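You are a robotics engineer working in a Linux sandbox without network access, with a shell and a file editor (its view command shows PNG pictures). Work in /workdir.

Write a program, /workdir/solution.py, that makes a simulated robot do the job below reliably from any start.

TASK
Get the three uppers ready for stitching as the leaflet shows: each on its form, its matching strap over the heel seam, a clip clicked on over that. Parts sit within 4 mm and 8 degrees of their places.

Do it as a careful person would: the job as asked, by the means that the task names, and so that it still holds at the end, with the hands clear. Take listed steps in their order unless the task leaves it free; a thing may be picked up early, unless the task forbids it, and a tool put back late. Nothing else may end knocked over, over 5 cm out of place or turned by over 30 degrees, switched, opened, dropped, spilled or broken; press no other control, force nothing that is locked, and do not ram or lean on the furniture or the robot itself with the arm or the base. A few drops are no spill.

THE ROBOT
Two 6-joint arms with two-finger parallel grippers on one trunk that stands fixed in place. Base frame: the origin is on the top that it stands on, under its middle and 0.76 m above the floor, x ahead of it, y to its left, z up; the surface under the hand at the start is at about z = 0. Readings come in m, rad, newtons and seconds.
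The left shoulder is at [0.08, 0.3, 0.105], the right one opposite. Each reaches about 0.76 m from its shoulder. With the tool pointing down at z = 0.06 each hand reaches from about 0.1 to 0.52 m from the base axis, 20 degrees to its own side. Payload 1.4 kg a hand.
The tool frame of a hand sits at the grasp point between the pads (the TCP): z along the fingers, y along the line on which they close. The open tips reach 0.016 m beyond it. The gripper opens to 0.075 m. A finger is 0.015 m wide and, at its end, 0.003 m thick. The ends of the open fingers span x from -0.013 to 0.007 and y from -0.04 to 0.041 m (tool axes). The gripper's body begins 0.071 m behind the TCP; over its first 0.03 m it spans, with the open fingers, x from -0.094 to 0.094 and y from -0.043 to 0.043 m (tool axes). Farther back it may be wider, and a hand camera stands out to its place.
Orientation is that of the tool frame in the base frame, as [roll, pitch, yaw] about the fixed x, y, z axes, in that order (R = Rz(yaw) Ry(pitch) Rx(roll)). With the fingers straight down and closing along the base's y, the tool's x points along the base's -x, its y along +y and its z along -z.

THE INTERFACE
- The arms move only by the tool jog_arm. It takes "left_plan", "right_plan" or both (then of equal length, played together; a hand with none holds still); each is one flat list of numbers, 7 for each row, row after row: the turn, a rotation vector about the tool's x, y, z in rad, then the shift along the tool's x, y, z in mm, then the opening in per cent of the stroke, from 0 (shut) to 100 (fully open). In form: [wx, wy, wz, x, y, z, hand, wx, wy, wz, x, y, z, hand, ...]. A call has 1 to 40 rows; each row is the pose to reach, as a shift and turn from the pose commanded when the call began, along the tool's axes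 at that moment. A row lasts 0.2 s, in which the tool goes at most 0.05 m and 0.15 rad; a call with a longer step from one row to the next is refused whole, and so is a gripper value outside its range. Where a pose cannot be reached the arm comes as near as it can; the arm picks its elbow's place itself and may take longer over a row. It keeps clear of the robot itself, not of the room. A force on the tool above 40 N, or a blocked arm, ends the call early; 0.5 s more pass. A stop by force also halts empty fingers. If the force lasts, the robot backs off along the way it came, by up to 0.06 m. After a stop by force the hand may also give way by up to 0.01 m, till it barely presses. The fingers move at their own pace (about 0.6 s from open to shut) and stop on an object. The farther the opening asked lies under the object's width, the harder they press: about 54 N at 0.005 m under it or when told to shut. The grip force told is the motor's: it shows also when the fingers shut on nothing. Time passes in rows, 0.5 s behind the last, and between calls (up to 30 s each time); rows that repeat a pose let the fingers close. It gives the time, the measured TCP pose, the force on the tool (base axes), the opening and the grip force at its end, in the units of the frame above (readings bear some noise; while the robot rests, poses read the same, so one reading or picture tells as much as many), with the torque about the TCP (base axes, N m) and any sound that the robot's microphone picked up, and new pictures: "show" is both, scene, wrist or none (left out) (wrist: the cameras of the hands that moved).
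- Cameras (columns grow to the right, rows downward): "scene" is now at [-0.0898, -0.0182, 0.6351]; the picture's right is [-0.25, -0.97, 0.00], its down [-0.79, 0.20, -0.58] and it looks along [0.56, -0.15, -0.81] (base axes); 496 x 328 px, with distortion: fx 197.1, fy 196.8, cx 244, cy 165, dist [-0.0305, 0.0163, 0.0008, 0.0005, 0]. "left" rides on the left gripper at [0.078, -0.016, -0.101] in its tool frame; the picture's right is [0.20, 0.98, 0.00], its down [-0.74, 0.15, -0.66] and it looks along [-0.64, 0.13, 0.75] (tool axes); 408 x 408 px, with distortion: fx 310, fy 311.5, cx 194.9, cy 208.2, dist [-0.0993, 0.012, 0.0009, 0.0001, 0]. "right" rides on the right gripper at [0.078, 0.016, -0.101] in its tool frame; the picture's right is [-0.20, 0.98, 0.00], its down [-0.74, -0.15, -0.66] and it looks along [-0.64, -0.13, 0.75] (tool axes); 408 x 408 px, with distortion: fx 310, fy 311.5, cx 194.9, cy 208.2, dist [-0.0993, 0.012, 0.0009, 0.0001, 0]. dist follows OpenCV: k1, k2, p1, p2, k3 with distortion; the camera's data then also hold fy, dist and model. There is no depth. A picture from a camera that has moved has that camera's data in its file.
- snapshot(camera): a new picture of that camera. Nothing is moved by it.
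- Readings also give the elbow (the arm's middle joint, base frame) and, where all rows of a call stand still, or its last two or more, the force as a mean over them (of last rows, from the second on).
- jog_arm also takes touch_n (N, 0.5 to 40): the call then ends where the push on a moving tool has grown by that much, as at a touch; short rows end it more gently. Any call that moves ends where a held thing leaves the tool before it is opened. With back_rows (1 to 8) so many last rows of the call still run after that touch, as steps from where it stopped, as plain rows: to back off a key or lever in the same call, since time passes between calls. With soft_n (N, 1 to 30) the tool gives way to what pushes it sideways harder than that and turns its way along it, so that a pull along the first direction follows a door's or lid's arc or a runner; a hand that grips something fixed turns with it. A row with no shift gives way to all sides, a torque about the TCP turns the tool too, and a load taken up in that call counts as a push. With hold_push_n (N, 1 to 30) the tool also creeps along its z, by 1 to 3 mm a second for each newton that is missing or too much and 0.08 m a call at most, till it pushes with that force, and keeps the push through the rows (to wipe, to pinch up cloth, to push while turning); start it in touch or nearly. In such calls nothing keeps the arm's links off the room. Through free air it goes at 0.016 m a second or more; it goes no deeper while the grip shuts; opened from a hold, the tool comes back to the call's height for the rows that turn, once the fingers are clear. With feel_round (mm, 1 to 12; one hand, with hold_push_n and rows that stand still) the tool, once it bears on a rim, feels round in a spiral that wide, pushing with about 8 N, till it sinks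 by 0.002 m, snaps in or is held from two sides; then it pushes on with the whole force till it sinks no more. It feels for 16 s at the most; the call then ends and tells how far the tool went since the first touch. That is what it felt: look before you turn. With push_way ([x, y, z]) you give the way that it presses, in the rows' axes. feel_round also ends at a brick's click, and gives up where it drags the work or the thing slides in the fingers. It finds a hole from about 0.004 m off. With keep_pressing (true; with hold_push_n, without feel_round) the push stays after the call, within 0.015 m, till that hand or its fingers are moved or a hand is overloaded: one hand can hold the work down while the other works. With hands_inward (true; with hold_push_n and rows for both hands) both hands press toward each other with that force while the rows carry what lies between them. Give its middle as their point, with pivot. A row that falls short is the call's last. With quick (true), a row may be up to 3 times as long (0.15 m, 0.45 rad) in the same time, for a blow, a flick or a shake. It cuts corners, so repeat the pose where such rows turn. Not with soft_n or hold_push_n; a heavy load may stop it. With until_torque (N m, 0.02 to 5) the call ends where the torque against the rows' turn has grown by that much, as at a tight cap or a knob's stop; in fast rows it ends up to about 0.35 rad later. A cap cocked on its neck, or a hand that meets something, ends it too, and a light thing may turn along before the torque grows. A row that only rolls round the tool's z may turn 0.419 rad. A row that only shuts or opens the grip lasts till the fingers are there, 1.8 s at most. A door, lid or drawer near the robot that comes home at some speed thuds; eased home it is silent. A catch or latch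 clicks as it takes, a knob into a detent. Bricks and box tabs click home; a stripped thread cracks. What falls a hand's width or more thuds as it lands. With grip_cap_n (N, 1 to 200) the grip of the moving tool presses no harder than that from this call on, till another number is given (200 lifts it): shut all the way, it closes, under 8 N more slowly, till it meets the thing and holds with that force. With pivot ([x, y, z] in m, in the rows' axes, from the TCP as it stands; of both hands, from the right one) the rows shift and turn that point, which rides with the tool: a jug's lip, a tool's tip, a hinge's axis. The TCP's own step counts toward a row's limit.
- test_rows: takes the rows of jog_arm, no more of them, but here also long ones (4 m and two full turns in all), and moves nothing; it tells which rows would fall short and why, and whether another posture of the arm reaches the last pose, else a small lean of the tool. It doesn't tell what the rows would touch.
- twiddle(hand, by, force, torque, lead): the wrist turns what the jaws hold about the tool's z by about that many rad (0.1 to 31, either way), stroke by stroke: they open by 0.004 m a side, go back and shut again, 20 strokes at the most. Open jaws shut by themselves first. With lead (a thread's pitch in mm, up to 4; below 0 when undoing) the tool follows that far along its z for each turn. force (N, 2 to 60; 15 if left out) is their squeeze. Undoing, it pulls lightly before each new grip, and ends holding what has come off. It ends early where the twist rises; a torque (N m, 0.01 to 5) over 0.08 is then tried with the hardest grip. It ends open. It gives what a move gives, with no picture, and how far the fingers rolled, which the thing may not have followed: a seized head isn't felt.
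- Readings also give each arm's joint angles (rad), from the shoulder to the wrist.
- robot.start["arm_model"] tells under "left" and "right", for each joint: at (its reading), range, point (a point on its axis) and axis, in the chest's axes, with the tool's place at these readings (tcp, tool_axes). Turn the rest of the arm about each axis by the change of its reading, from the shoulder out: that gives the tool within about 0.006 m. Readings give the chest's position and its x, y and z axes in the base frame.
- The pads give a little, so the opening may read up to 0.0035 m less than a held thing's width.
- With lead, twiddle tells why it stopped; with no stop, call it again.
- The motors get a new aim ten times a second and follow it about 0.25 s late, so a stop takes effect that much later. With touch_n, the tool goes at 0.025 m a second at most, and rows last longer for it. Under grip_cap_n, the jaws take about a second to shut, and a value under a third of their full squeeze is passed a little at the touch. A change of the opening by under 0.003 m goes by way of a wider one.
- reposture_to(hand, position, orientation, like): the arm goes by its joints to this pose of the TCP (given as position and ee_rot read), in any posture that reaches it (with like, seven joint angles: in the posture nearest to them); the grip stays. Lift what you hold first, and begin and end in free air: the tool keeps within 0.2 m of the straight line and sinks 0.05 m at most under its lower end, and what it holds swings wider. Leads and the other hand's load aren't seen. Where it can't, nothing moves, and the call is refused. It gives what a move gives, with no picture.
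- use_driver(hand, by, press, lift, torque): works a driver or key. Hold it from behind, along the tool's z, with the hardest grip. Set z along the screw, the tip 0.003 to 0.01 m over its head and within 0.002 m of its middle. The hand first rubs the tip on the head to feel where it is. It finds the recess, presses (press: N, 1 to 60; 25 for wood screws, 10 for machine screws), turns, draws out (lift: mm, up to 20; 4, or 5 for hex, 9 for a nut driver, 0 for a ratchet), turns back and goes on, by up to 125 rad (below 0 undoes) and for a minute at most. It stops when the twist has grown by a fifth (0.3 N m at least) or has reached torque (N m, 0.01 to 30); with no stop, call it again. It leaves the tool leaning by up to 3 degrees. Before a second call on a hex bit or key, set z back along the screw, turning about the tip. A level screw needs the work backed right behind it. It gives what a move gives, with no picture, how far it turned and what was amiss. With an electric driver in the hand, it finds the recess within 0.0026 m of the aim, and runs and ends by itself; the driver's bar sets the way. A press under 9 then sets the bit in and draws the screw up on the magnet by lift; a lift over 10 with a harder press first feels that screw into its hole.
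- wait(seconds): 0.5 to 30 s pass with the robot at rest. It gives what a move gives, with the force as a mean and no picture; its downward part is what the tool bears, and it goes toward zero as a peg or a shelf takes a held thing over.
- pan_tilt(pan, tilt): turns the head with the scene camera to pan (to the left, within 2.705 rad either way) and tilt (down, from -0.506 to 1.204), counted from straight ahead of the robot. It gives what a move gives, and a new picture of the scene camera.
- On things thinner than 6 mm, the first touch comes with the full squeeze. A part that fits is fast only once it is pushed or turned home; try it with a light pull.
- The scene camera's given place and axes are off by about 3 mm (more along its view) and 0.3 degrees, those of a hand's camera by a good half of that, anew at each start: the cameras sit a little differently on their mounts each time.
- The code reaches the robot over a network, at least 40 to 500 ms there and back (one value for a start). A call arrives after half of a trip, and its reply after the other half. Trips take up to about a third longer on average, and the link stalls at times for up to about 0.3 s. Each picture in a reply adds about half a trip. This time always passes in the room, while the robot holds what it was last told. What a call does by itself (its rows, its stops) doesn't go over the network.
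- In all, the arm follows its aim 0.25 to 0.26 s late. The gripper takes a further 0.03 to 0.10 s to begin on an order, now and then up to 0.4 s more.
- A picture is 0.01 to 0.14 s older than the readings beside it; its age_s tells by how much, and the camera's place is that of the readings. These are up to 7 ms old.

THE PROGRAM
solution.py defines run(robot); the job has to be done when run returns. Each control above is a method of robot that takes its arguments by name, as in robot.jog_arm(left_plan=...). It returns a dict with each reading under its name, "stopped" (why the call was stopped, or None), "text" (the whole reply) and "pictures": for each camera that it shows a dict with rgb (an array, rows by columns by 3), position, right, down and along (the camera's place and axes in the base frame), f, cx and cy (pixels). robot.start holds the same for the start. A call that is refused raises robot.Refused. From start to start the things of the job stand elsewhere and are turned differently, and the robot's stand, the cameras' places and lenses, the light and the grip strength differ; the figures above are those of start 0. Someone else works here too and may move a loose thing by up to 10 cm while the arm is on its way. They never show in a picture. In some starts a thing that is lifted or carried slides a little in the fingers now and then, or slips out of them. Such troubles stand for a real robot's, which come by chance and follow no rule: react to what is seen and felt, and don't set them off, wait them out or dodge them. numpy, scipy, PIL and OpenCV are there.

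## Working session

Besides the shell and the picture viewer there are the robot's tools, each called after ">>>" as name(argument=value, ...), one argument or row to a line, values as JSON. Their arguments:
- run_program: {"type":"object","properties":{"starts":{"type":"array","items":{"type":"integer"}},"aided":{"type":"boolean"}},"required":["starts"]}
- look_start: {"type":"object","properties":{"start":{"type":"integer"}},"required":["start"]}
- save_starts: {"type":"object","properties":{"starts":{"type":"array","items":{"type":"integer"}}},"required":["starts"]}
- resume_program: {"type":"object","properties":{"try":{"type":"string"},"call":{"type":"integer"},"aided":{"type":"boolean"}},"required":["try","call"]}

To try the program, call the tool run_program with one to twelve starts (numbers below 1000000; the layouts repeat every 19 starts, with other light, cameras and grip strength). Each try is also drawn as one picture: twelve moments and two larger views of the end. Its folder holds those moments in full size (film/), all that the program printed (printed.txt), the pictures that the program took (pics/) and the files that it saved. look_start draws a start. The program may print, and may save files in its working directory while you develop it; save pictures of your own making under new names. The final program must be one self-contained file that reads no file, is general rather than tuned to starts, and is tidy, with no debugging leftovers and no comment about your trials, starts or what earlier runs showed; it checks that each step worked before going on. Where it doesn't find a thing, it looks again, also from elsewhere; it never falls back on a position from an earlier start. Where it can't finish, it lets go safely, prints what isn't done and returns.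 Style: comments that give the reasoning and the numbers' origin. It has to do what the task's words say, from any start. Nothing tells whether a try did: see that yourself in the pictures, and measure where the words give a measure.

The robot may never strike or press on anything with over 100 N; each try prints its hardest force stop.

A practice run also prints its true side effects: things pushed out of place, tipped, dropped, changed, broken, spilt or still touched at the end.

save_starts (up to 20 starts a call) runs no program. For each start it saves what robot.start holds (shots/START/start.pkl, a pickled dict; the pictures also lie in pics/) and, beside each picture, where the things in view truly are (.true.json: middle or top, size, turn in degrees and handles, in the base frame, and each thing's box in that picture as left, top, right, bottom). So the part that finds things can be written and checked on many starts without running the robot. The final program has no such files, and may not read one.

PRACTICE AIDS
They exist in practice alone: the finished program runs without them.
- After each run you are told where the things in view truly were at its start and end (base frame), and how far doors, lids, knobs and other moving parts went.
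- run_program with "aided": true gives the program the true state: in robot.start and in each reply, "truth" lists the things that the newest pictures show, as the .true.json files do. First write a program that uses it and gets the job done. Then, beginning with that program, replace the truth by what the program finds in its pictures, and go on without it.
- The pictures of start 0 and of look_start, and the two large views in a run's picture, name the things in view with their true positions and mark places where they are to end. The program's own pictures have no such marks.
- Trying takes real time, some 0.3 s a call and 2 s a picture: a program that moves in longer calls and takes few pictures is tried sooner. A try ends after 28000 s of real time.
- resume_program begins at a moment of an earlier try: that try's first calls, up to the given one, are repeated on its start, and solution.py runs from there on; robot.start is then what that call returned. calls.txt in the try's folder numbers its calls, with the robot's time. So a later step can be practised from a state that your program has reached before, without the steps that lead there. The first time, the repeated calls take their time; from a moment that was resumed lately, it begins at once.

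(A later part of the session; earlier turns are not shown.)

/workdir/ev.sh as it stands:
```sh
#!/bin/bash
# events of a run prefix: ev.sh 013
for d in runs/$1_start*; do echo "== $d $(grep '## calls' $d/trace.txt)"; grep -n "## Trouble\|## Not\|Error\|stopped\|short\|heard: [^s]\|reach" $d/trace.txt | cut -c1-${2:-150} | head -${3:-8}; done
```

>>> run_program(
  starts=[38,39,40,41,42,43,44,45,46,47],
)

```text
start 38: the program ran to its end; ended at 646 s after 447 calls; force stops 0; side effects: none; picture: runs/023_start38/film.png
truly, at the start (base frame, m): red moulded upper middle [0.389, -0.581, 0.027], turned -158.0 degrees; red folded strap middle [0.25, -0.627, 0.043], turned -94.0 degrees; black moulded upper middle [0.319, 0.006, 0.028], turned -88.0 degrees; black folded strap middle [0.257, -0.534, 0.043], turned -94.0 degrees; blue moulded upper middle [0.364, 0.168, 0.029], turned -85.0 degrees; blue folded strap middle [0.253, -0.581, 0.043], turned -94.0 degrees; binding clip middle [0.207, -0.53, 0.04], turned -94.0 degrees; binding clip middle [0.204, -0.577, 0.04], turned -94.0 degrees; binding clip middle [0.2, -0.624, 0.04], turned -94.0 degrees; gel heel pad middle [0.375, 0.47, 0.018], turned -90.0 degrees; leaflet middle [0.598, -0.216, 0.135], turned -88.0 degrees; forefoot cushion middle [0.313, 0.47, 0.017], turned -90.0 degrees; white bow middle [0.45, 0.475, 0.005], turned -82.0 degrees; parts rest middle [0.3, 0.512, 0.008], turned -90.0 degrees; right insole middle [0.295, 0.55, 0.017], turned -90.0 degrees; strap holder middle [0.228, -0.579, 0.032], turned -94.0 degrees
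truly, at the end (base frame, m): red moulded upper middle [0.34, -0.115, 0.039], turned -90.0 degrees; black moulded upper middle [0.344, -0.23, 0.04], turned -90.0 degrees; blue moulded upper middle [0.347, -0.345, 0.041], turned -90.0 degrees; binding clip middle [0.226, -0.116, 0.068], turned 91.0 degrees; binding clip middle [0.227, -0.23, 0.07], turned 90.0 degrees; binding clip middle [0.226, -0.345, 0.072], turned 90.0 degrees; forefoot cushion middle [0.313, 0.47, 0.017], turned -90.0 degrees; strap holder middle [0.228, -0.579, 0.032], turned -94.0 degrees; gel heel pad middle [0.375, 0.47, 0.018], turned -90.0 degrees; parts rest middle [0.3, 0.512, 0.008], turned -90.0 degrees; white bow middle [0.45, 0.475, 0.005], turned -82.0 degrees
clip has moved. | All three uppers are ready for stitching.

start 39: the program ran to its end; ended at 723 s after 401 calls; force stops 0; side effects: none; picture: runs/023_start39/film.png
truly, at the start (base frame, m): red moulded upper middle [0.467, -0.684, 0.027], turned 173.0 degrees; black moulded upper middle [0.351, -0.07, 0.028], turned -89.0 degrees; black folded strap middle [0.249, -0.622, 0.043], turned -55.0 degrees; blue moulded upper middle [0.195, 0.117, 0.029], turned 61.0 degrees; binding clip middle [0.208, -0.651, 0.04], turned -55.0 degrees; binding clip middle [0.235, -0.689, 0.04], turned -55.0 degrees; binding clip middle [0.262, -0.728, 0.04], turned -55.0 degrees; gel heel pad middle [0.375, 0.37, 0.018], turned -90.0 degrees; white bow middle [0.45, 0.375, 0.005], turned -82.0 degrees; forefoot cushion middle [0.313, 0.37, 0.017], turned -90.0 degrees; parts rest middle [0.3, 0.412, 0.008], turned -90.0 degrees; leaflet middle [0.593, -0.297, 0.135], turned -89.0 degrees; steel shank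 middle [0.24, 0.37, 0.017], turned -90.0 degrees; right insole middle [0.295, 0.45, 0.017], turned -90.0 degrees; low heel middle [0.458, 0.547, 0.007], turned -86.0 degrees; strap holder middle [0.255, -0.675, 0.032], turned -55.0 degrees
truly, at the end (base frame, m): red moulded upper middle [0.341, -0.215, 0.039], turned -90.0 degrees; red folded strap middle [0.226, -0.214, 0.046], turned -90.0 degrees; black moulded upper middle [0.343, -0.33, 0.04], turned -90.0 degrees; black folded strap middle [0.226, -0.327, 0.047], turned -92.0 degrees; blue moulded upper middle [0.348, -0.445, 0.041], turned -90.0 degrees; blue folded strap middle [0.226, -0.442, 0.049], turned -92.0 degrees; binding clip middle [0.226, -0.215, 0.068], turned 90.0 degrees; binding clip middle [0.226, -0.329, 0.07], turned -92.0 degrees; binding clip middle [0.227, -0.444, 0.072], turned -90.0 degrees; right insole middle [0.295, 0.45, 0.017], turned -90.0 degrees; parts rest middle [0.3, 0.412, 0.008], turned -90.0 degrees; forefoot cushion middle [0.313, 0.37, 0.017], turned -90.0 degrees; right cup sole middle [0.3, 0.547, 0.007], turned -88.0 degrees; gel heel pad middle [0.375, 0.37, 0.018], turned -90.0 degrees; steel shank middle [0.24, 0.37, 0.017], turned -90.0 degrees; strap holder middle [0.255, -0.675, 0.032], turned -55.0 degrees
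blue upper is not where it was. | fingers closed to 10.1 mm on the clip. | All three uppers are ready for stitching.

start 40: the program ran to its end; ended at 552 s after 388 calls; force stops 0; side effects: none; picture: runs/023_start40/film.png
truly, at the start (base frame, m): red moulded upper middle [0.405, -0.665, 0.027], turned -177.0 degrees; black moulded upper middle [0.313, -0.087, 0.028], turned -87.0 degrees; black folded strap middle [0.261, -0.622, 0.043], turned -61.0 degrees; blue moulded upper middle [0.298, 0.133, 0.029], turned -148.0 degrees; blue folded strap middle [0.284, -0.663, 0.043], turned -61.0 degrees; binding clip middle [0.217, -0.646, 0.04], turned -61.0 degrees; binding clip middle [0.24, -0.687, 0.04], turned -61.0 degrees; binding clip middle [0.262, -0.729, 0.04], turned -61.0 degrees; gel heel pad middle [0.375, 0.37, 0.018], turned -90.0 degrees; white bow middle [0.45, 0.375, 0.005], turned -82.0 degrees; forefoot cushion middle [0.313, 0.37, 0.017], turned -90.0 degrees; parts rest middle [0.3, 0.412, 0.008], turned -90.0 degrees; steel shank middle [0.24, 0.37, 0.017], turned -90.0 degrees; leaflet middle [0.594, -0.36, 0.135], turned -88.0 degrees; right insole middle [0.295, 0.45, 0.017], turned -90.0 degrees; low heel middle [0.458, 0.547, 0.007], turned -86.0 degrees
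truly, at the end (base frame, m): red moulded upper middle [0.341, -0.215, 0.039], turned -90.0 degrees; black moulded upper middle [0.345, -0.331, 0.04], turned -90.0 degrees; black folded strap middle [0.227, -0.328, 0.047], turned -92.0 degrees; blue moulded upper middle [0.348, -0.444, 0.041], turned -90.0 degrees; binding clip middle [0.226, -0.215, 0.068], turned 90.0 degrees; binding clip middle [0.227, -0.33, 0.07], turned -91.0 degrees; binding clip middle [0.227, -0.445, 0.072], turned -91.0 degrees; right insole middle [0.295, 0.45, 0.017], turned -90.0 degrees; parts rest middle [0.3, 0.412, 0.008], turned -90.0 degrees; forefoot cushion middle [0.313, 0.37, 0.017], turned -90.0 degrees; steel shank middle [0.24, 0.37, 0.017], turned -90.0 degrees; gel heel pad middle [0.375, 0.37, 0.018], turned -90.0 degrees; strap holder middle [0.26, -0.676, 0.032], turned -61.0 degrees; low heel middle [0.458, 0.547, 0.007], turned -86.0 degrees; white bow middle [0.45, 0.375, 0.005], turned -82.0 degrees; leaflet middle [0.594, -0.36, 0.135], turned -88.0 degrees
All three uppers are ready for stitching.

start 41: the program ran to its end; ended at 931 s after 486 calls; force stops 0; side effects: none; picture: runs/023_start41/film.png
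truly, at the start (base frame, m): red moulded upper middle [0.319, -0.593, 0.027], turned -167.0 degrees; red folded strap middle [0.198, -0.572, 0.043], turned -93.0 degrees; black moulded upper middle [0.309, 0.016, 0.028], turned -93.0 degrees; black folded strap middle [0.202, -0.478, 0.043], turned -93.0 degrees; blue moulded upper middle [0.229, 0.157, 0.029], turned -96.0 degrees; blue folded strap middle [0.2, -0.525, 0.043], turned -93.0 degrees; binding clip middle [0.152, -0.476, 0.04], turned -93.0 degrees; binding clip middle [0.15, -0.523, 0.04], turned -93.0 degrees; binding clip middle [0.148, -0.57, 0.04], turned -93.0 degrees; leaflet middle [0.549, -0.221, 0.135], turned -92.0 degrees; white bow middle [0.4, 0.475, 0.005], turned -82.0 degrees; parts rest middle [0.25, 0.512, 0.008], turned -90.0 degrees; steel shank middle [0.19, 0.47, 0.017], turned -90.0 degrees; right insole middle [0.245, 0.55, 0.017], turned -90.0 degrees; strap holder middle [0.175, -0.524, 0.032], turned -93.0 degrees; right cup sole middle [0.25, 0.647, 0.007], turned -88.0 degrees
truly, at the end (base frame, m): red moulded upper middle [0.291, -0.114, 0.039], turned -90.0 degrees; black moulded upper middle [0.295, -0.229, 0.04], turned -90.0 degrees; blue moulded upper middle [0.298, -0.345, 0.041], turned -90.0 degrees; binding clip middle [0.176, -0.115, 0.068], turned 89.0 degrees; binding clip middle [0.177, -0.23, 0.07], turned 90.0 degrees; binding clip middle [0.177, -0.345, 0.072], turned -92.0 degrees; gel heel pad middle [0.325, 0.47, 0.018], turned -90.0 degrees; forefoot cushion middle [0.263, 0.47, 0.017], turned -90.0 degrees; strap holder middle [0.175, -0.524, 0.032], turned -93.0 degrees; parts rest middle [0.25, 0.512, 0.008], turned -90.0 degrees; right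 insole middle [0.245, 0.55, 0.017], turned -90.0 degrees; white bow middle [0.4, 0.475, 0.005], turned -82.0 degrees; low heel middle [0.408, 0.647, 0.007], turned -86.0 degrees; leaflet middle [0.549, -0.221, 0.135], turned -92.0 degrees
black upper is not where it was. | blue strap is not where it was. | All three uppers are ready for stitching.

start 42: the program ran to its end; ended at 739 s after 440 calls; force stops 0; side effects: none; picture: runs/023_start42/film.png
truly, at the start (base frame, m): red moulded upper middle [0.402, -0.553, 0.027], turned -159.0 degrees; black moulded upper middle [0.339, 0.019, 0.028], turned -88.0 degrees; black folded strap middle [0.154, -0.498, 0.043], turned -52.0 degrees; blue moulded upper middle [0.308, 0.166, 0.029], turned -81.0 degrees; binding clip middle [0.115, -0.529, 0.04], turned -52.0 degrees; binding clip middle [0.144, -0.566, 0.04], turned -52.0 degrees; binding clip middle [0.173, -0.603, 0.04], turned -52.0 degrees; gel heel pad middle [0.375, 0.47, 0.018], turned -90.0 degrees; leaflet middle [0.604, -0.246, 0.135], turned -90.0 degrees; white bow middle [0.45, 0.475, 0.005], turned -82.0 degrees; parts rest middle [0.3, 0.512, 0.008], turned -90.0 degrees; right insole middle [0.295, 0.55, 0.017], turned -90.0 degrees; strap holder middle [0.164, -0.55, 0.032], turned -52.0 degrees
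truly, at the end (base frame, m): red moulded upper middle [0.34, -0.115, 0.039], turned -89.0 degrees; black moulded upper middle [0.343, -0.23, 0.04], turned -90.0 degrees; blue moulded upper middle [0.347, -0.344, 0.041], turned -90.0 degrees; binding clip middle [0.225, -0.117, 0.068], turned 90.0 degrees; binding clip middle [0.226, -0.23, 0.07], turned 91.0 degrees; binding clip middle [0.226, -0.343, 0.072], turned -91.0 degrees; gel heel pad middle [0.375, 0.47, 0.018], turned -90.0 degrees; parts rest middle [0.3, 0.512, 0.008], turned -90.0 degrees; strap holder middle [0.164, -0.55, 0.032], turned -52.0 degrees; white bow middle [0.45, 0.475, 0.005], turned -82.0 degrees; leaflet middle [0.604, -0.246, 0.135], turned -90.0 degrees
All three uppers are ready for stitching.

start 43: the program ran to its end; ended at 818 s after 473 calls; force stops 0; side effects: none; picture: runs/023_start43/film.png
truly, at the start (base frame, m): red moulded upper middle [0.403, -0.593, 0.027], turned -163.0 degrees; red folded strap middle [0.159, -0.568, 0.043], turned -118.0 degrees; black moulded upper middle [0.303, 0.012, 0.028], turned -91.0 degrees; black folded strap middle [0.202, -0.485, 0.043], turned -118.0 degrees; blue moulded upper middle [0.346, 0.17, 0.029], turned -77.0 degrees; blue folded strap middle [0.18, -0.527, 0.043], turned -118.0 degrees; binding clip middle [0.158, -0.462, 0.04], turned -118.0 degrees; binding clip middle [0.136, -0.504, 0.04], turned -118.0 degrees; binding clip middle [0.114, -0.545, 0.04], turned -118.0 degrees; gel heel pad middle [0.375, 0.47, 0.018], turned -90.0 degrees; leaflet middle [0.595, -0.201, 0.135], turned -89.0 degrees; forefoot cushion middle [0.313, 0.47, 0.017], turned -90.0 degrees; white bow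 middle [0.45, 0.475, 0.005], turned -82.0 degrees; parts rest middle [0.3, 0.512, 0.008], turned -90.0 degrees; right insole middle [0.295, 0.55, 0.017], turned -90.0 degrees; strap holder middle [0.158, -0.515, 0.032], turned -118.0 degrees
truly, at the end (base frame, m): red moulded upper middle [0.341, -0.115, 0.039], turned -90.0 degrees; black moulded upper middle [0.345, -0.231, 0.04], turned -90.0 degrees; blue moulded upper middle [0.346, -0.344, 0.041], turned -90.0 degrees; binding clip middle [0.227, -0.115, 0.068], turned 90.0 degrees; binding clip middle [0.227, -0.23, 0.07], turned 91.0 degrees; binding clip middle [0.226, -0.344, 0.072], turned -92.0 degrees; parts rest middle [0.3, 0.512, 0.008], turned -90.0 degrees; strap holder middle [0.157, -0.515, 0.032], turned -118.0 degrees; white bow middle [0.45, 0.475, 0.005], turned -82.0 degrees
blue upper has left the fingers. | All three uppers are ready for stitching.

start 44: the program ran to its end; ended at 822 s after 443 calls; force stops 0; side effects: none; picture: runs/023_start44/film.png
truly, at the start (base frame, m): red moulded upper middle [0.477, -0.633, 0.027], turned -174.0 degrees; red folded strap middle [0.309, -0.676, 0.043], turned -82.0 degrees; black moulded upper middle [0.349, -0.042, 0.028], turned -90.0 degrees; black folded strap middle [0.295, -0.583, 0.043], turned -82.0 degrees; blue moulded upper middle [0.223, 0.15, 0.029], turned -129.0 degrees; blue folded strap middle [0.302, -0.629, 0.043], turned -82.0 degrees; binding clip middle [0.246, -0.59, 0.04], turned -82.0 degrees; binding clip middle [0.253, -0.636, 0.04], turned -82.0 degrees; binding clip middle [0.259, -0.683, 0.04], turned -82.0 degrees; gel heel pad middle [0.375, 0.42, 0.018], turned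 -90.0 degrees; white bow middle [0.45, 0.425, 0.005], turned -82.0 degrees; forefoot cushion middle [0.313, 0.42, 0.017], turned -90.0 degrees; leaflet middle [0.606, -0.266, 0.135], turned -90.0 degrees; parts rest middle [0.3, 0.462, 0.008], turned -90.0 degrees; right insole middle [0.295, 0.5, 0.017], turned -90.0 degrees; right cup sole middle [0.3, 0.597, 0.007], turned -88.0 degrees
truly, at the end (base frame, m): red moulded upper middle [0.34, -0.165, 0.039], turned -90.0 degrees; black moulded upper middle [0.345, -0.279, 0.04], turned -90.0 degrees; blue moulded upper middle [0.348, -0.395, 0.041], turned -90.0 degrees; binding clip middle [0.226, -0.166, 0.068], turned 90.0 degrees; binding clip middle [0.228, -0.28, 0.07], turned -92.0 degrees; binding clip middle [0.227, -0.395, 0.072], turned -92.0 degrees; forefoot cushion middle [0.313, 0.42, 0.017], turned -90.0 degrees; parts rest middle [0.3, 0.462, 0.008], turned -90.0 degrees; steel shank middle [0.24, 0.42, 0.017], turned -90.0 degrees; gel heel pad middle [0.375, 0.42, 0.018], turned -90.0 degrees; strap holder middle [0.277, -0.633, 0.032], turned -82.0 degrees; white bow middle [0.45, 0.425, 0.005], turned -82.0 degrees; leaflet middle [0.606, -0.266, 0.135], turned -90.0 degrees
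All three uppers are ready for stitching.

start 45: the program ran to its end; ended at 637 s after 417 calls; force stops 0; side effects: none; picture: runs/023_start45/film.png
truly, at the start (base frame, m): red moulded upper middle [0.406, -0.543, 0.027], turned -180.0 degrees; red folded strap middle [0.202, -0.599, 0.043], turned -87.0 degrees; black moulded upper middle [0.197, -0.019, 0.028], turned 88.0 degrees; black folded strap middle [0.196, -0.506, 0.043], turned -87.0 degrees; blue moulded upper middle [0.201, 0.194, 0.029], turned 1.0 degrees; blue folded strap middle [0.199, -0.552, 0.043], turned -87.0 degrees; binding clip middle [0.147, -0.509, 0.04], turned -87.0 degrees; binding clip middle [0.149, -0.555, 0.04], turned -87.0 degrees; binding clip middle [0.152, -0.602, 0.04], turned -87.0 degrees; leaflet middle [0.598, -0.267, 0.135], turned -87.0 degrees; gel heel pad middle [0.375, 0.47, 0.018], turned -90.0 degrees; white bow middle [0.45, 0.475, 0.005], turned -82.0 degrees; parts rest middle [0.3, 0.512, 0.008], turned -90.0 degrees; right insole middle [0.295, 0.55, 0.017], turned -90.0 degrees; strap holder middle [0.174, -0.554, 0.032], turned -87.0 degrees; right cup sole middle [0.3, 0.647, 0.007], turned -88.0 degrees
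truly, at the end (base frame, m): red moulded upper middle [0.341, -0.116, 0.039], turned -90.0 degrees; red folded strap middle [0.227, -0.117, 0.046], turned -90.0 degrees; black moulded upper middle [0.343, -0.23, 0.04], turned -89.0 degrees; black folded strap middle [0.225, -0.23, 0.047], turned -90.0 degrees; blue moulded upper middle [0.347, -0.344, 0.041], turned -90.0 degrees; binding clip middle [0.227, -0.116, 0.068], turned 90.0 degrees; binding clip middle [0.225, -0.231, 0.07], turned 90.0 degrees; binding clip middle [0.226, -0.344, 0.072], turned -92.0 degrees; parts rest middle [0.3, 0.512, 0.008], turned -90.0 degrees; strap holder middle [0.174, -0.554, 0.032], turned -87.0 degrees; white bow middle [0.45, 0.475, 0.005], turned -82.0 degrees; leaflet middle [0.598, -0.267, 0.135], turned -87.0 degrees
All three uppers are ready for stitching.

start 46: the program ran to its end; ended at 822 s after 431 calls; force stops 0; side effects: none; picture: runs/023_start46/film.png
truly, at the start (base frame, m): red moulded upper middle [0.422, -0.599, 0.027], turned 172.0 degrees; black moulded upper middle [0.297, -0.03, 0.028], turned -87.0 degrees; black folded strap middle [0.212, -0.542, 0.043], turned -58.0 degrees; blue moulded upper middle [0.269, 0.156, 0.029], turned -44.0 degrees; binding clip middle [0.17, -0.568, 0.04], turned -58.0 degrees; binding clip middle [0.195, -0.608, 0.04], turned -58.0 degrees; binding clip middle [0.219, -0.648, 0.04], turned -58.0 degrees; gel heel pad middle [0.375, 0.42, 0.018], turned -90.0 degrees; white bow middle [0.45, 0.425, 0.005], turned -82.0 degrees; forefoot cushion middle [0.313, 0.42, 0.017], turned -90.0 degrees; leaflet middle [0.598, -0.236, 0.135], turned -91.0 degrees; parts rest middle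 [0.3, 0.462, 0.008], turned -90.0 degrees; right insole middle [0.295, 0.5, 0.017], turned -90.0 degrees; right cup sole middle [0.3, 0.597, 0.007], turned -88.0 degrees; strap holder middle [0.216, -0.595, 0.032], turned -58.0 degrees; right pink upper middle [0.303, 0.683, 0.022], turned -92.0 degrees
truly, at the end (base frame, m): red moulded upper middle [0.34, -0.166, 0.039], turned -90.0 degrees; black moulded upper middle [0.345, -0.279, 0.04], turned -90.0 degrees; blue moulded upper middle [0.347, -0.394, 0.041], turned -90.0 degrees; binding clip middle [0.226, -0.166, 0.068], turned 90.0 degrees; binding clip middle [0.227, -0.279, 0.07], turned -92.0 degrees; binding clip middle [0.226, -0.394, 0.072], turned -92.0 degrees; forefoot cushion middle [0.313, 0.42, 0.017], turned -90.0 degrees; parts rest middle [0.3, 0.462, 0.008], turned -90.0 degrees; steel shank middle [0.24, 0.42, 0.017], turned -90.0 degrees; strap holder middle [0.215, -0.596, 0.032], turned -58.0 degrees; gel heel pad middle [0.375, 0.42, 0.018], turned -90.0 degrees; white bow middle [0.45, 0.425, 0.005], turned -82.0 degrees
All three uppers are ready for stitching.

start 47: the program ran to its end; ended at 636 s after 410 calls; force stops 0; side effects: none; picture: runs/023_start47/film.png
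truly, at the start (base frame, m): red moulded upper middle [0.484, -0.551, 0.027], turned -179.0 degrees; red folded strap middle [0.271, -0.555, 0.043], turned -68.0 degrees; black moulded upper middle [0.336, 0.01, 0.028], turned -86.0 degrees; blue moulded upper middle [0.288, 0.151, 0.029], turned -101.0 degrees; blue folded strap middle [0.254, -0.512, 0.043], turned -68.0 degrees; binding clip middle [0.19, -0.487, 0.04], turned -68.0 degrees; binding clip middle [0.207, -0.53, 0.04], turned -68.0 degrees; binding clip middle [0.225, -0.574, 0.04], turned -68.0 degrees; gel heel pad middle [0.375, 0.47, 0.018], turned -90.0 degrees; white bow middle [0.45, 0.475, 0.005], turned -82.0 degrees; leaflet middle [0.598, -0.194, 0.135], turned -88.0 degrees; parts rest middle [0.3, 0.512, 0.008], turned -90.0 degrees; right insole middle [0.295, 0.55, 0.017], turned -90.0 degrees; strap holder middle [0.23, -0.521, 0.032], turned -68.0 degrees; right cup sole middle [0.3, 0.647, 0.007], turned -88.0 degrees
truly, at the end (base frame, m): red moulded upper middle [0.34, -0.115, 0.039], turned -90.0 degrees; black moulded upper middle [0.343, -0.229, 0.04], turned -90.0 degrees; blue moulded upper middle [0.347, -0.344, 0.041], turned -90.0 degrees; binding clip middle [0.226, -0.114, 0.068], turned 89.0 degrees; binding clip middle [0.225, -0.229, 0.07], turned 90.0 degrees; binding clip middle [0.226, -0.344, 0.072], turned -92.0 degrees; strap holder middle [0.23, -0.521, 0.032], turned -68.0 degrees; gel heel pad middle [0.375, 0.47, 0.018], turned -90.0 degrees; parts rest middle [0.3, 0.512, 0.008], turned -90.0 degrees; white bow middle [0.45, 0.475, 0.005], turned -82.0 degrees
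All three uppers are ready for stitching.
```

```bash
cd /workdir; ./ev.sh 023; for n in 38 39 41; do echo == $n; grep "^## " runs/023_start$n/trace.txt | grep -B3 -A3 Trouble | cut -c1-170; done
```

```text
== runs/023_start38 ## calls 447 cpu 149 time 645.9
470:## Trouble: the clip has moved.
== runs/023_start39 ## calls 401 cpu 175 time 723.1
70:## Trouble: the blue upper is not where it was.
428:## Trouble: the fingers closed to 10.1 mm on the clip.
== runs/023_start40 ## calls 388 cpu 146 time 551.5
== runs/023_start41 ## calls 486 cpu 208 time 931.1
28:## Trouble: the black upper is not where it was.
582:## Trouble: the blue strap is not where it was.
== runs/023_start42 ## calls 440 cpu 160 time 738.9
== runs/023_start43 ## calls 473 cpu 224 time 818.0
92:c77 t168 r n24 [ 249.1 -153.1  152.1] F [0.1 1.3 0.9] w0.0 heard: thud stopped in row 15 (right hand): the held thing left the tool; the commanded 
93:## Trouble: the blue upper has left the fingers.
== runs/023_start44 ## calls 443 cpu 148 time 821.4
== runs/023_start45 ## calls 417 cpu 149 time 636.5
== runs/023_start46 ## calls 431 cpu 152 time 821.7
== runs/023_start47 ## calls 410 cpu 157 time 636.2
== 38
## let go clip off [-0.1 -0.2  0.3 -0.1 -0.   0.1]
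## inspect black upper [ 0.8  1.3  0.   0.   0.  -0.4] black strap [-0.2  0.3 -0.7  0.3  0.4  0.2] clip [   0.3    0.4    1.3    1.     0.1 -179.5]
## take clip right A10 from holder [ 200.7 -622.4   39.1   -0.3   -1.4  -93.5]
## Trouble: the clip has moved.
## take clip right B10 from holder [ 200.7 -622.    39.4    0.2   -0.1   85.8]
## hold clip [ 0.2 -0.   0.9 -0.9 -0.3  0.8]
## put clip on blue upper [ 226.5 -338.9   71.8   -0.1    0.1  -90.1] tilt 0
== 39
## let go black upper off [-0.3 -0.6  0.5  0.1  0.1  0.2]
## inspect black upper [ 0.6  0.1  0.   0.   0.  -0.2]
## take blue upper right h8 from None [199.9 123.7  -0.    0.   -0.   60.8]
## Trouble: the blue upper is not where it was.
## take blue upper right h8 from None [139.4  68.7   0.   -0.    0.   58.8]
## hold blue upper [-0.4 -0.3  1.1  0.1 -0.7 -0. ]
## put blue upper on board [ 348.1 -444.2   11.8    0.     0.1  -89.8] tilt 0
--
## let go clip off [-0.1  0.5 -0.1 -0.  -0.  -0.1]
## inspect black upper [ 0.3  0.1  0.   0.   0.  -0.5] black strap [-1.1  0.9 -1.5 -0.3  0.6 -0.7] clip [ 0.2  0.4  1.7 -0.3 -0.4 -1. ]
## take clip right A10 from holder [ 264.2 -726.6   39.4    0.5   -1.1  -52.3]
## Trouble: the fingers closed to 10.1 mm on the clip.
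## take clip right A25 from holder [ 264.2 -726.7   39.3    0.2   -1.5  -53. ]
## hold clip [-0.8 -0.1  0.8 -1.1 -0.9 -0.8]
## put clip on blue upper [ 228.4 -442.    71.7   -0.     0.2  -90.1] tilt 0
== 41
## take black upper right h8 from None [315.1  17.4  -0.    0.   -0.  -92.9]
## Trouble: the black upper is not where it was.
## take black upper right h8 from None [227.9   3.5  -0.    0.   -0.  -92.1]
## hold black upper [-0.7  0.   1.7  0.4  0.7 -0.3]
## put black upper on board [ 293.7 -229.3   12.     0.1    0.2  -89.7] tilt 0
--
## hold clip [-0.6 -0.1 -0.1  0.5  1.6  0.6]
## hold clip [-0.9 -0.1  0.3  0.9  0.9  1.3]
## let go clip off [ 0.3  0.6 -0.8  0.1  0.1 -0. ]
## Trouble: the blue strap is not where it was.
## inspect red upper [-0.7  0.3  0.   0.   0.   0.1] red strap [ 1.2  1.3  0.5 -2.3 -0.6  0.9] clip [  0.    0.7   1.4   1.6   0.1 179.7]
## inspect black upper [-0.6  1.2  0.   0.   0.  -0. ] black strap [-13.6  -0.2  -0.9   1.9  -0.6  -0.3] clip [  0.2  -0.2   2.2  -0.8  -3.  179.3]
## inspect blue upper [ 1.2  0.9  0.   0.   0.  -0.2] clip [ 0.3  0.1  2.3  2.   0.1 -1.8]
```

>>> run_program(
  starts=[48,49,50,51,52,53,54,55,56],
)

```text
start 48: the program ran to its end; ended at 660 s after 410 calls; force stops 0; side effects: none; picture: runs/024_start48/film.png
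truly, at the start (base frame, m): red moulded upper middle [0.337, -0.593, 0.027], turned 159.0 degrees; red folded strap middle [0.164, -0.556, 0.043], turned -111.0 degrees; black moulded upper middle [0.348, 0.025, 0.028], turned -90.0 degrees; black folded strap middle [0.198, -0.468, 0.043], turned -111.0 degrees; blue moulded upper middle [0.329, 0.214, 0.029], turned -62.0 degrees; blue folded strap middle [0.181, -0.512, 0.043], turned -111.0 degrees; binding clip middle [0.152, -0.45, 0.04], turned -111.0 degrees; binding clip middle [0.135, -0.494, 0.04], turned -111.0 degrees; binding clip middle [0.117, -0.538, 0.04], turned -111.0 degrees; leaflet middle [0.592, -0.256, 0.135], turned -89.0 degrees; gel heel pad middle [0.375, 0.47, 0.018], turned -90.0 degrees; forefoot cushion middle [0.313, 0.47, 0.017], turned -90.0 degrees; white bow middle [0.45, 0.475, 0.005], turned -82.0 degrees; parts rest middle [0.3, 0.512, 0.008], turned -90.0 degrees; right insole middle [0.295, 0.55, 0.017], turned -90.0 degrees; strap holder middle [0.158, -0.503, 0.032], turned -111.0 degrees
truly, at the end (base frame, m): red moulded upper middle [0.341, -0.116, 0.039], turned -90.0 degrees; black moulded upper middle [0.345, -0.23, 0.04], turned -90.0 degrees; blue moulded upper middle [0.347, -0.344, 0.041], turned -90.0 degrees; binding clip middle [0.226, -0.116, 0.068], turned 90.0 degrees; binding clip middle [0.227, -0.229, 0.07], turned -92.0 degrees; binding clip middle [0.226, -0.344, 0.072], turned -90.0 degrees; parts rest middle [0.3, 0.512, 0.008], turned -90.0 degrees; strap holder middle [0.157, -0.503, 0.032], turned -111.0 degrees; white bow middle [0.45, 0.475, 0.005], turned -82.0 degrees; leaflet middle [0.592, -0.256, 0.135], turned -89.0 degrees
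All three uppers are ready for stitching.

start 49: the program ran to its end; ended at 3286 s after 1242 calls; force stops 0; side effects: none; picture: runs/024_start49/film.png
truly, at the start (base frame, m): red moulded upper middle [0.248, -0.675, 0.027], turned -154.0 degrees; red folded strap middle [0.056, -0.664, 0.043], turned -122.0 degrees; black moulded upper middle [0.302, -0.064, 0.028], turned -86.0 degrees; black folded strap middle [0.105, -0.584, 0.043], turned -122.0 degrees; blue moulded upper middle [0.287, 0.077, 0.029], turned 105.0 degrees; blue folded strap middle [0.08, -0.624, 0.043], turned -122.0 degrees; binding clip middle [0.062, -0.558, 0.04], turned -122.0 degrees; binding clip middle [0.038, -0.598, 0.04], turned -122.0 degrees; binding clip middle [0.013, -0.638, 0.04], turned -122.0 degrees; white bow middle [0.4, 0.375, 0.005], turned -82.0 degrees; gel heel pad middle [0.325, 0.37, 0.018], turned -90.0 degrees; leaflet middle [0.546, -0.319, 0.135], turned -93.0 degrees; forefoot cushion middle [0.263, 0.37, 0.017], turned -90.0 degrees; parts rest middle [0.25, 0.412, 0.008], turned -90.0 degrees; right insole middle [0.245, 0.45, 0.017], turned -90.0 degrees; steel shank middle [0.19, 0.37, 0.017], turned -90.0 degrees
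truly, at the end (base frame, m): red moulded upper middle [0.29, -0.215, 0.039], turned -90.0 degrees; red folded strap middle [0.176, -0.214, 0.046], turned -89.0 degrees; black moulded upper middle [0.293, -0.331, 0.04], turned -90.0 degrees; black folded strap middle [0.104, -0.583, 0.043], turned -122.0 degrees; blue moulded upper middle [0.297, -0.444, 0.041], turned -90.0 degrees; blue folded strap middle [0.08, -0.624, 0.043], turned -121.0 degrees; binding clip middle [0.062, -0.557, 0.04], turned -121.0 degrees; binding clip middle [0.037, -0.598, 0.04], turned -121.0 degrees; binding clip middle [0.013, -0.638, 0.04], turned -121.0 degrees; right insole middle [0.245, 0.45, 0.017], turned -90.0 degrees; gel heel pad middle [0.325, 0.37, 0.018], turned -90.0 degrees; parts rest middle [0.25, 0.412, 0.008], turned -90.0 degrees; forefoot cushion middle [0.263, 0.37, 0.017], turned -90.0 degrees; low heel middle [0.408, 0.547, 0.007], turned -86.0 degrees; white bow middle [0.4, 0.375, 0.005], turned -82.0 degrees; steel shank middle [0.19, 0.37, 0.017], turned -90.0 degrees
fingers met something 168 mm before the black strap. | fingers met something 29 mm before the black strap. | black strap is nowhere to be seen. | black strap is nowhere to be seen. | black strap is nowhere to be seen. | Not done: the black strap over its seam; the blue strap over its seam;

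start 50: the program ran to its end; ended at 761 s after 500 calls; force stops 0; side effects: none; picture: runs/024_start50/film.png
truly, at the start (base frame, m): red moulded upper middle [0.532, -0.549, 0.027], turned -171.0 degrees; red folded strap middle [0.166, -0.577, 0.043], turned -95.0 degrees; black moulded upper middle [0.334, 0.008, 0.028], turned -87.0 degrees; black folded strap middle [0.174, -0.483, 0.043], turned -95.0 degrees; blue moulded upper middle [0.332, 0.213, 0.029], turned -138.0 degrees; blue folded strap middle [0.17, -0.53, 0.043], turned -95.0 degrees; binding clip middle [0.125, -0.479, 0.04], turned -95.0 degrees; binding clip middle [0.12, -0.526, 0.04], turned -95.0 degrees; binding clip middle [0.116, -0.572, 0.04], turned -95.0 degrees; gel heel pad middle [0.375, 0.47, 0.018], turned -90.0 degrees; white bow middle [0.45, 0.475, 0.005], turned -82.0 degrees; leaflet middle [0.595, -0.179, 0.135], turned -87.0 degrees; parts rest middle [0.3, 0.512, 0.008], turned -90.0 degrees; right insole middle [0.295, 0.55, 0.017], turned -90.0 degrees; strap holder middle [0.145, -0.528, 0.032], turned -95.0 degrees; right cup sole middle [0.3, 0.647, 0.007], turned -88.0 degrees
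truly, at the end (base frame, m): red moulded upper middle [0.34, -0.116, 0.039], turned -90.0 degrees; black moulded upper middle [0.343, -0.23, 0.04], turned -90.0 degrees; blue moulded upper middle [0.346, -0.344, 0.041], turned -90.0 degrees; binding clip middle [0.226, -0.116, 0.068], turned 89.0 degrees; binding clip middle [0.226, -0.23, 0.07], turned 90.0 degrees; binding clip middle [0.225, -0.343, 0.072], turned -91.0 degrees; forefoot cushion middle [0.313, 0.47, 0.017], turned -90.0 degrees; steel shank middle [0.24, 0.47, 0.017], turned -90.0 degrees; gel heel pad middle [0.375, 0.47, 0.018], turned -90.0 degrees; parts rest middle [0.3, 0.512, 0.008], turned -90.0 degrees; strap holder middle [0.145, -0.528, 0.032], turned -95.0 degrees; white bow middle [0.45, 0.475, 0.005], turned -82.0 degrees
All three uppers are ready for stitching.

start 51: the program ran to its end; ended at 613 s after 427 calls; force stops 0; side effects: none; picture: runs/024_start51/film.png
truly, at the start (base frame, m): red moulded upper middle [0.445, -0.597, 0.027], turned 166.0 degrees; red folded strap middle [0.154, -0.58, 0.043], turned -98.0 degrees; black moulded upper middle [0.361, 0.02, 0.028], turned -90.0 degrees; black folded strap middle [0.166, -0.487, 0.043], turned -98.0 degrees; blue moulded upper middle [0.296, 0.147, 0.029], turned -101.0 degrees; blue folded strap middle [0.16, -0.534, 0.043], turned -98.0 degrees; binding clip middle [0.116, -0.481, 0.04], turned -98.0 degrees; binding clip middle [0.11, -0.527, 0.04], turned -98.0 degrees; binding clip middle [0.104, -0.574, 0.04], turned -98.0 degrees; leaflet middle [0.595, -0.235, 0.135], turned -89.0 degrees; gel heel pad middle [0.375, 0.47, 0.018], turned -90.0 degrees; white bow middle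 [0.45, 0.475, 0.005], turned -82.0 degrees; parts rest middle [0.3, 0.512, 0.008], turned -90.0 degrees; strap holder middle [0.135, -0.53, 0.032], turned -98.0 degrees
truly, at the end (base frame, m): red moulded upper middle [0.341, -0.115, 0.039], turned -90.0 degrees; red folded strap middle [0.226, -0.116, 0.046], turned -89.0 degrees; black moulded upper middle [0.345, -0.229, 0.04], turned -90.0 degrees; black folded strap middle [0.227, -0.227, 0.047], turned -91.0 degrees; blue moulded upper middle [0.349, -0.344, 0.041], turned -90.0 degrees; blue folded strap middle [0.228, -0.342, 0.049], turned -92.0 degrees; binding clip middle [0.226, -0.114, 0.068], turned 89.0 degrees; binding clip middle [0.227, -0.229, 0.07], turned 89.0 degrees; binding clip middle [0.228, -0.345, 0.072], turned -91.0 degrees; gel heel pad middle [0.375, 0.47, 0.018], turned -90.0 degrees; parts rest middle [0.3, 0.512, 0.008], turned -90.0 degrees; strap holder middle [0.135, -0.53, 0.032], turned -98.0 degrees; white bow middle [0.45, 0.475, 0.005], turned -82.0 degrees; leaflet middle [0.595, -0.235, 0.135], turned -89.0 degrees
All three uppers are ready for stitching.

start 52: the program ran to its end; ended at 677 s after 396 calls; force stops 0; side effects: none; picture: runs/024_start52/film.png
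truly, at the start (base frame, m): red folded strap middle [0.186, -0.662, 0.043], turned -127.0 degrees; black moulded upper middle [0.199, -0.025, 0.028], turned -74.0 degrees; black folded strap middle [0.243, -0.586, 0.043], turned -127.0 degrees; blue moulded upper middle [0.133, 0.143, 0.029], turned 109.0 degrees; blue folded strap middle [0.214, -0.624, 0.043], turned -127.0 degrees; binding clip middle [0.202, -0.556, 0.04], turned -127.0 degrees; binding clip middle [0.174, -0.594, 0.04], turned -127.0 degrees; binding clip middle [0.146, -0.632, 0.04], turned -127.0 degrees; leaflet middle [0.551, -0.243, 0.135], turned -92.0 degrees; white bow middle [0.4, 0.425, 0.005], turned -82.0 degrees; gel heel pad middle [0.325, 0.42, 0.018], turned -90.0 degrees; parts rest middle [0.25, 0.462, 0.008], turned -90.0 degrees; right insole middle [0.245, 0.5, 0.017], turned -90.0 degrees; right cup sole middle [0.25, 0.597, 0.007], turned -88.0 degrees; strap holder middle [0.194, -0.609, 0.032], turned -127.0 degrees; right pink upper middle [0.253, 0.683, 0.022], turned -92.0 degrees
truly, at the end (base frame, m): red moulded upper middle [0.29, -0.165, 0.039], turned -90.0 degrees; black moulded upper middle [0.293, -0.28, 0.04], turned -90.0 degrees; blue moulded upper middle [0.296, -0.394, 0.041], turned -90.0 degrees; binding clip middle [0.176, -0.165, 0.068], turned -90.0 degrees; binding clip middle [0.175, -0.281, 0.07], turned 89.0 degrees; binding clip middle [0.176, -0.394, 0.072], turned -93.0 degrees; gel heel pad middle [0.325, 0.42, 0.018], turned -90.0 degrees; right insole middle [0.245, 0.5, 0.017], turned -90.0 degrees; forefoot cushion middle [0.263, 0.42, 0.017], turned -90.0 degrees; parts rest middle [0.25, 0.462, 0.008], turned -90.0 degrees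; strap holder middle [0.194, -0.609, 0.032], turned -127.0 degrees; white bow middle [0.4, 0.425, 0.005], turned -82.0 degrees; steel shank middle [0.19, 0.42, 0.017], turned -90.0 degrees; leaflet middle [0.551, -0.243, 0.135], turned -92.0 degrees
All three uppers are ready for stitching.

start 53: the program ran to its end; ended at 978 s after 568 calls; force stops 0; side effects: none; picture: runs/024_start53/film.png
truly, at the start (base frame, m): red moulded upper middle [0.348, -0.568, 0.027], turned 160.0 degrees; red folded strap middle [0.165, -0.55, 0.043], turned -80.0 degrees; black moulded upper middle [0.291, 0.025, 0.028], turned -86.0 degrees; black folded strap middle [0.149, -0.457, 0.043], turned -80.0 degrees; blue moulded upper middle [0.322, 0.221, 0.029], turned -86.0 degrees; blue folded strap middle [0.157, -0.503, 0.043], turned -80.0 degrees; binding clip middle [0.1, -0.465, 0.04], turned -80.0 degrees; binding clip middle [0.108, -0.512, 0.04], turned -80.0 degrees; binding clip middle [0.115, -0.558, 0.04], turned -80.0 degrees; leaflet middle [0.592, -0.234, 0.135], turned -90.0 degrees; gel heel pad middle [0.375, 0.47, 0.018], turned -90.0 degrees; white bow middle [0.45, 0.475, 0.005], turned -82.0 degrees; parts rest middle [0.3, 0.512, 0.008], turned -90.0 degrees; right insole middle [0.295, 0.55, 0.017], turned -90.0 degrees; strap holder middle [0.132, -0.508, 0.032], turned -80.0 degrees
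truly, at the end (base frame, m): red moulded upper middle [0.342, -0.115, 0.039], turned -89.0 degrees; red folded strap middle [0.227, -0.116, 0.046], turned -91.0 degrees; black moulded upper middle [0.344, -0.229, 0.04], turned -90.0 degrees; blue moulded upper middle [0.348, -0.344, 0.041], turned -90.0 degrees; blue folded strap middle [0.228, -0.343, 0.049], turned -92.0 degrees; binding clip middle [0.227, -0.116, 0.068], turned 89.0 degrees; binding clip middle [0.227, -0.229, 0.07], turned 91.0 degrees; binding clip middle [0.227, -0.344, 0.072], turned -92.0 degrees; parts rest middle [0.3, 0.512, 0.008], turned -90.0 degrees; strap holder middle [0.132, -0.508, 0.032], turned -80.0 degrees; white bow middle [0.45, 0.475, 0.005], turned -82.0 degrees; leaflet middle [0.592, -0.234, 0.135], turned -90.0 degrees
clip did not go home. | clip did not go home. | clip did not go home. | All three uppers are ready for stitching.

start 54: the program ran to its end; ended at 712 s after 359 calls; force stops 0; side effects: none; picture: runs/024_start54/film.png
truly, at the start (base frame, m): red moulded upper middle [0.437, -0.55, 0.027], turned 171.0 degrees; red folded strap middle [0.259, -0.636, 0.043], turned -117.0 degrees; black moulded upper middle [0.28, 0.012, 0.028], turned -88.0 degrees; black folded strap middle [0.301, -0.552, 0.043], turned -117.0 degrees; blue moulded upper middle [0.258, 0.216, 0.029], turned -100.0 degrees; blue folded strap middle [0.28, -0.594, 0.043], turned -117.0 degrees; binding clip middle [0.257, -0.529, 0.04], turned -117.0 degrees; binding clip middle [0.235, -0.571, 0.04], turned -117.0 degrees; binding clip middle [0.214, -0.613, 0.04], turned -117.0 degrees; white bow middle [0.45, 0.475, 0.005], turned -82.0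 degrees; leaflet middle [0.606, -0.203, 0.135], turned -90.0 degrees; parts rest middle [0.3, 0.512, 0.008], turned -90.0 degrees; right insole middle [0.295, 0.55, 0.017], turned -90.0 degrees; strap holder middle [0.258, -0.583, 0.032], turned -117.0 degrees; right cup sole middle [0.3, 0.647, 0.007], turned -88.0 degrees
truly, at the end (base frame, m): red moulded upper middle [0.34, -0.115, 0.039], turned -90.0 degrees; black moulded upper middle [0.343, -0.23, 0.04], turned -90.0 degrees; blue moulded upper middle [0.347, -0.344, 0.041], turned -90.0 degrees; binding clip middle [0.226, -0.115, 0.068], turned -90.0 degrees; binding clip middle [0.226, -0.23, 0.07], turned 90.0 degrees; binding clip middle [0.226, -0.344, 0.072], turned -91.0 degrees; strap holder middle [0.257, -0.582, 0.032], turned -117.0 degrees; parts rest middle [0.3, 0.512, 0.008], turned -90.0 degrees; white bow middle [0.45, 0.475, 0.005], turned -82.0 degrees
All three uppers are ready for stitching.

start 55: the program ran to its end; ended at 700 s after 429 calls; force stops 0; side effects: none; picture: runs/024_start55/film.png
truly, at the start (base frame, m): red moulded upper middle [0.427, -0.583, 0.027], turned -165.0 degrees; red folded strap middle [0.169, -0.558, 0.043], turned -103.0 degrees; black moulded upper middle [0.295, 0.052, 0.028], turned -77.0 degrees; black folded strap middle [0.191, -0.467, 0.043], turned -103.0 degrees; blue moulded upper middle [0.302, 0.227, 0.029], turned -83.0 degrees; blue folded strap middle [0.18, -0.513, 0.043], turned -103.0 degrees; binding clip middle [0.142, -0.455, 0.04], turned -103.0 degrees; binding clip middle [0.131, -0.501, 0.04], turned -103.0 degrees; binding clip middle [0.12, -0.547, 0.04], turned -103.0 degrees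; leaflet middle [0.549, -0.226, 0.135], turned -90.0 degrees; white bow middle [0.4, 0.475, 0.005], turned -82.0 degrees; parts rest middle [0.25, 0.512, 0.008], turned -90.0 degrees; steel shank middle [0.19, 0.47, 0.017], turned -90.0 degrees; strap holder middle [0.155, -0.507, 0.032], turned -103.0 degrees
truly, at the end (base frame, m): red moulded upper middle [0.291, -0.115, 0.039], turned -90.0 degrees; red folded strap middle [0.176, -0.116, 0.046], turned -89.0 degrees; black moulded upper middle [0.295, -0.23, 0.04], turned -90.0 degrees; black folded strap middle [0.177, -0.233, 0.047], turned -90.0 degrees; blue moulded upper middle [0.296, -0.344, 0.041], turned -90.0 degrees; blue folded strap middle [0.175, -0.343, 0.049], turned -91.0 degrees; binding clip middle [0.176, -0.115, 0.068], turned -89.0 degrees; binding clip middle [0.177, -0.231, 0.07], turned 90.0 degrees; binding clip middle [0.175, -0.344, 0.072], turned -90.0 degrees; strap holder middle [0.155, -0.507, 0.032], turned -103.0 degrees; white bow middle [0.4, 0.475, 0.005], turned -82.0 degrees; leaflet middle [0.549, -0.226, 0.135], turned -90.0 degrees
blue strap is not where it was. | All three uppers are ready for stitching.

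start 56: the program ran to its end; ended at 620 s after 407 calls; force stops 0; side effects: none; picture: runs/024_start56/film.png
truly, at the start (base frame, m): red moulded upper middle [0.431, -0.67, 0.027], turned -161.0 degrees; red folded strap middle [0.303, -0.648, 0.043], turned -76.0 degrees; black moulded upper middle [0.286, -0.081, 0.028], turned -87.0 degrees; black folded strap middle [0.28, -0.557, 0.043], turned -76.0 degrees; blue moulded upper middle [0.206, 0.082, 0.029], turned -112.0 degrees; blue folded strap middle [0.291, -0.602, 0.043], turned -76.0 degrees; binding clip middle [0.231, -0.569, 0.04], turned -76.0 degrees; binding clip middle [0.243, -0.615, 0.04], turned -76.0 degrees; binding clip middle [0.254, -0.66, 0.04], turned -76.0 degrees; gel heel pad middle [0.375, 0.37, 0.018], turned -90.0 degrees; white bow middle [0.45, 0.375, 0.005], turned -82.0 degrees; forefoot cushion middle [0.313, 0.37, 0.017], turned -90.0 degrees; parts rest middle [0.3, 0.412, 0.008], turned -90.0 degrees; leaflet middle [0.592, -0.312, 0.135], turned -91.0 degrees; steel shank middle [0.24, 0.37, 0.017], turned -90.0 degrees; right insole middle [0.295, 0.45, 0.017], turned -90.0 degrees
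truly, at the end (base frame, m): red moulded upper middle [0.341, -0.215, 0.039], turned -90.0 degrees; black moulded upper middle [0.344, -0.33, 0.04], turned -90.0 degrees; blue moulded upper middle [0.348, -0.445, 0.041], turned -90.0 degrees; binding clip middle [0.227, -0.215, 0.068], turned 91.0 degrees; binding clip middle [0.226, -0.33, 0.07], turned -92.0 degrees; binding clip middle [0.227, -0.445, 0.072], turned -92.0 degrees; right insole middle [0.295, 0.45, 0.017], turned -90.0 degrees; parts rest middle [0.3, 0.412, 0.008], turned -90.0 degrees; strap holder middle [0.266, -0.609, 0.032], turned -76.0 degrees; forefoot cushion middle [0.313, 0.37, 0.017], turned -90.0 degrees; steel shank middle [0.24, 0.37, 0.017], turned -90.0 degrees; gel heel pad middle [0.375, 0.37, 0.018], turned -90.0 degrees; white bow middle [0.45, 0.375, 0.005], turned -82.0 degrees; low heel middle [0.458, 0.547, 0.007], turned -86.0 degrees; leaflet middle [0.592, -0.312, 0.135], turned -91.0 degrees; leaflet middle [0.594, 0.8, 0.133], turned -90.0 degrees
All three uppers are ready for stitching.
```

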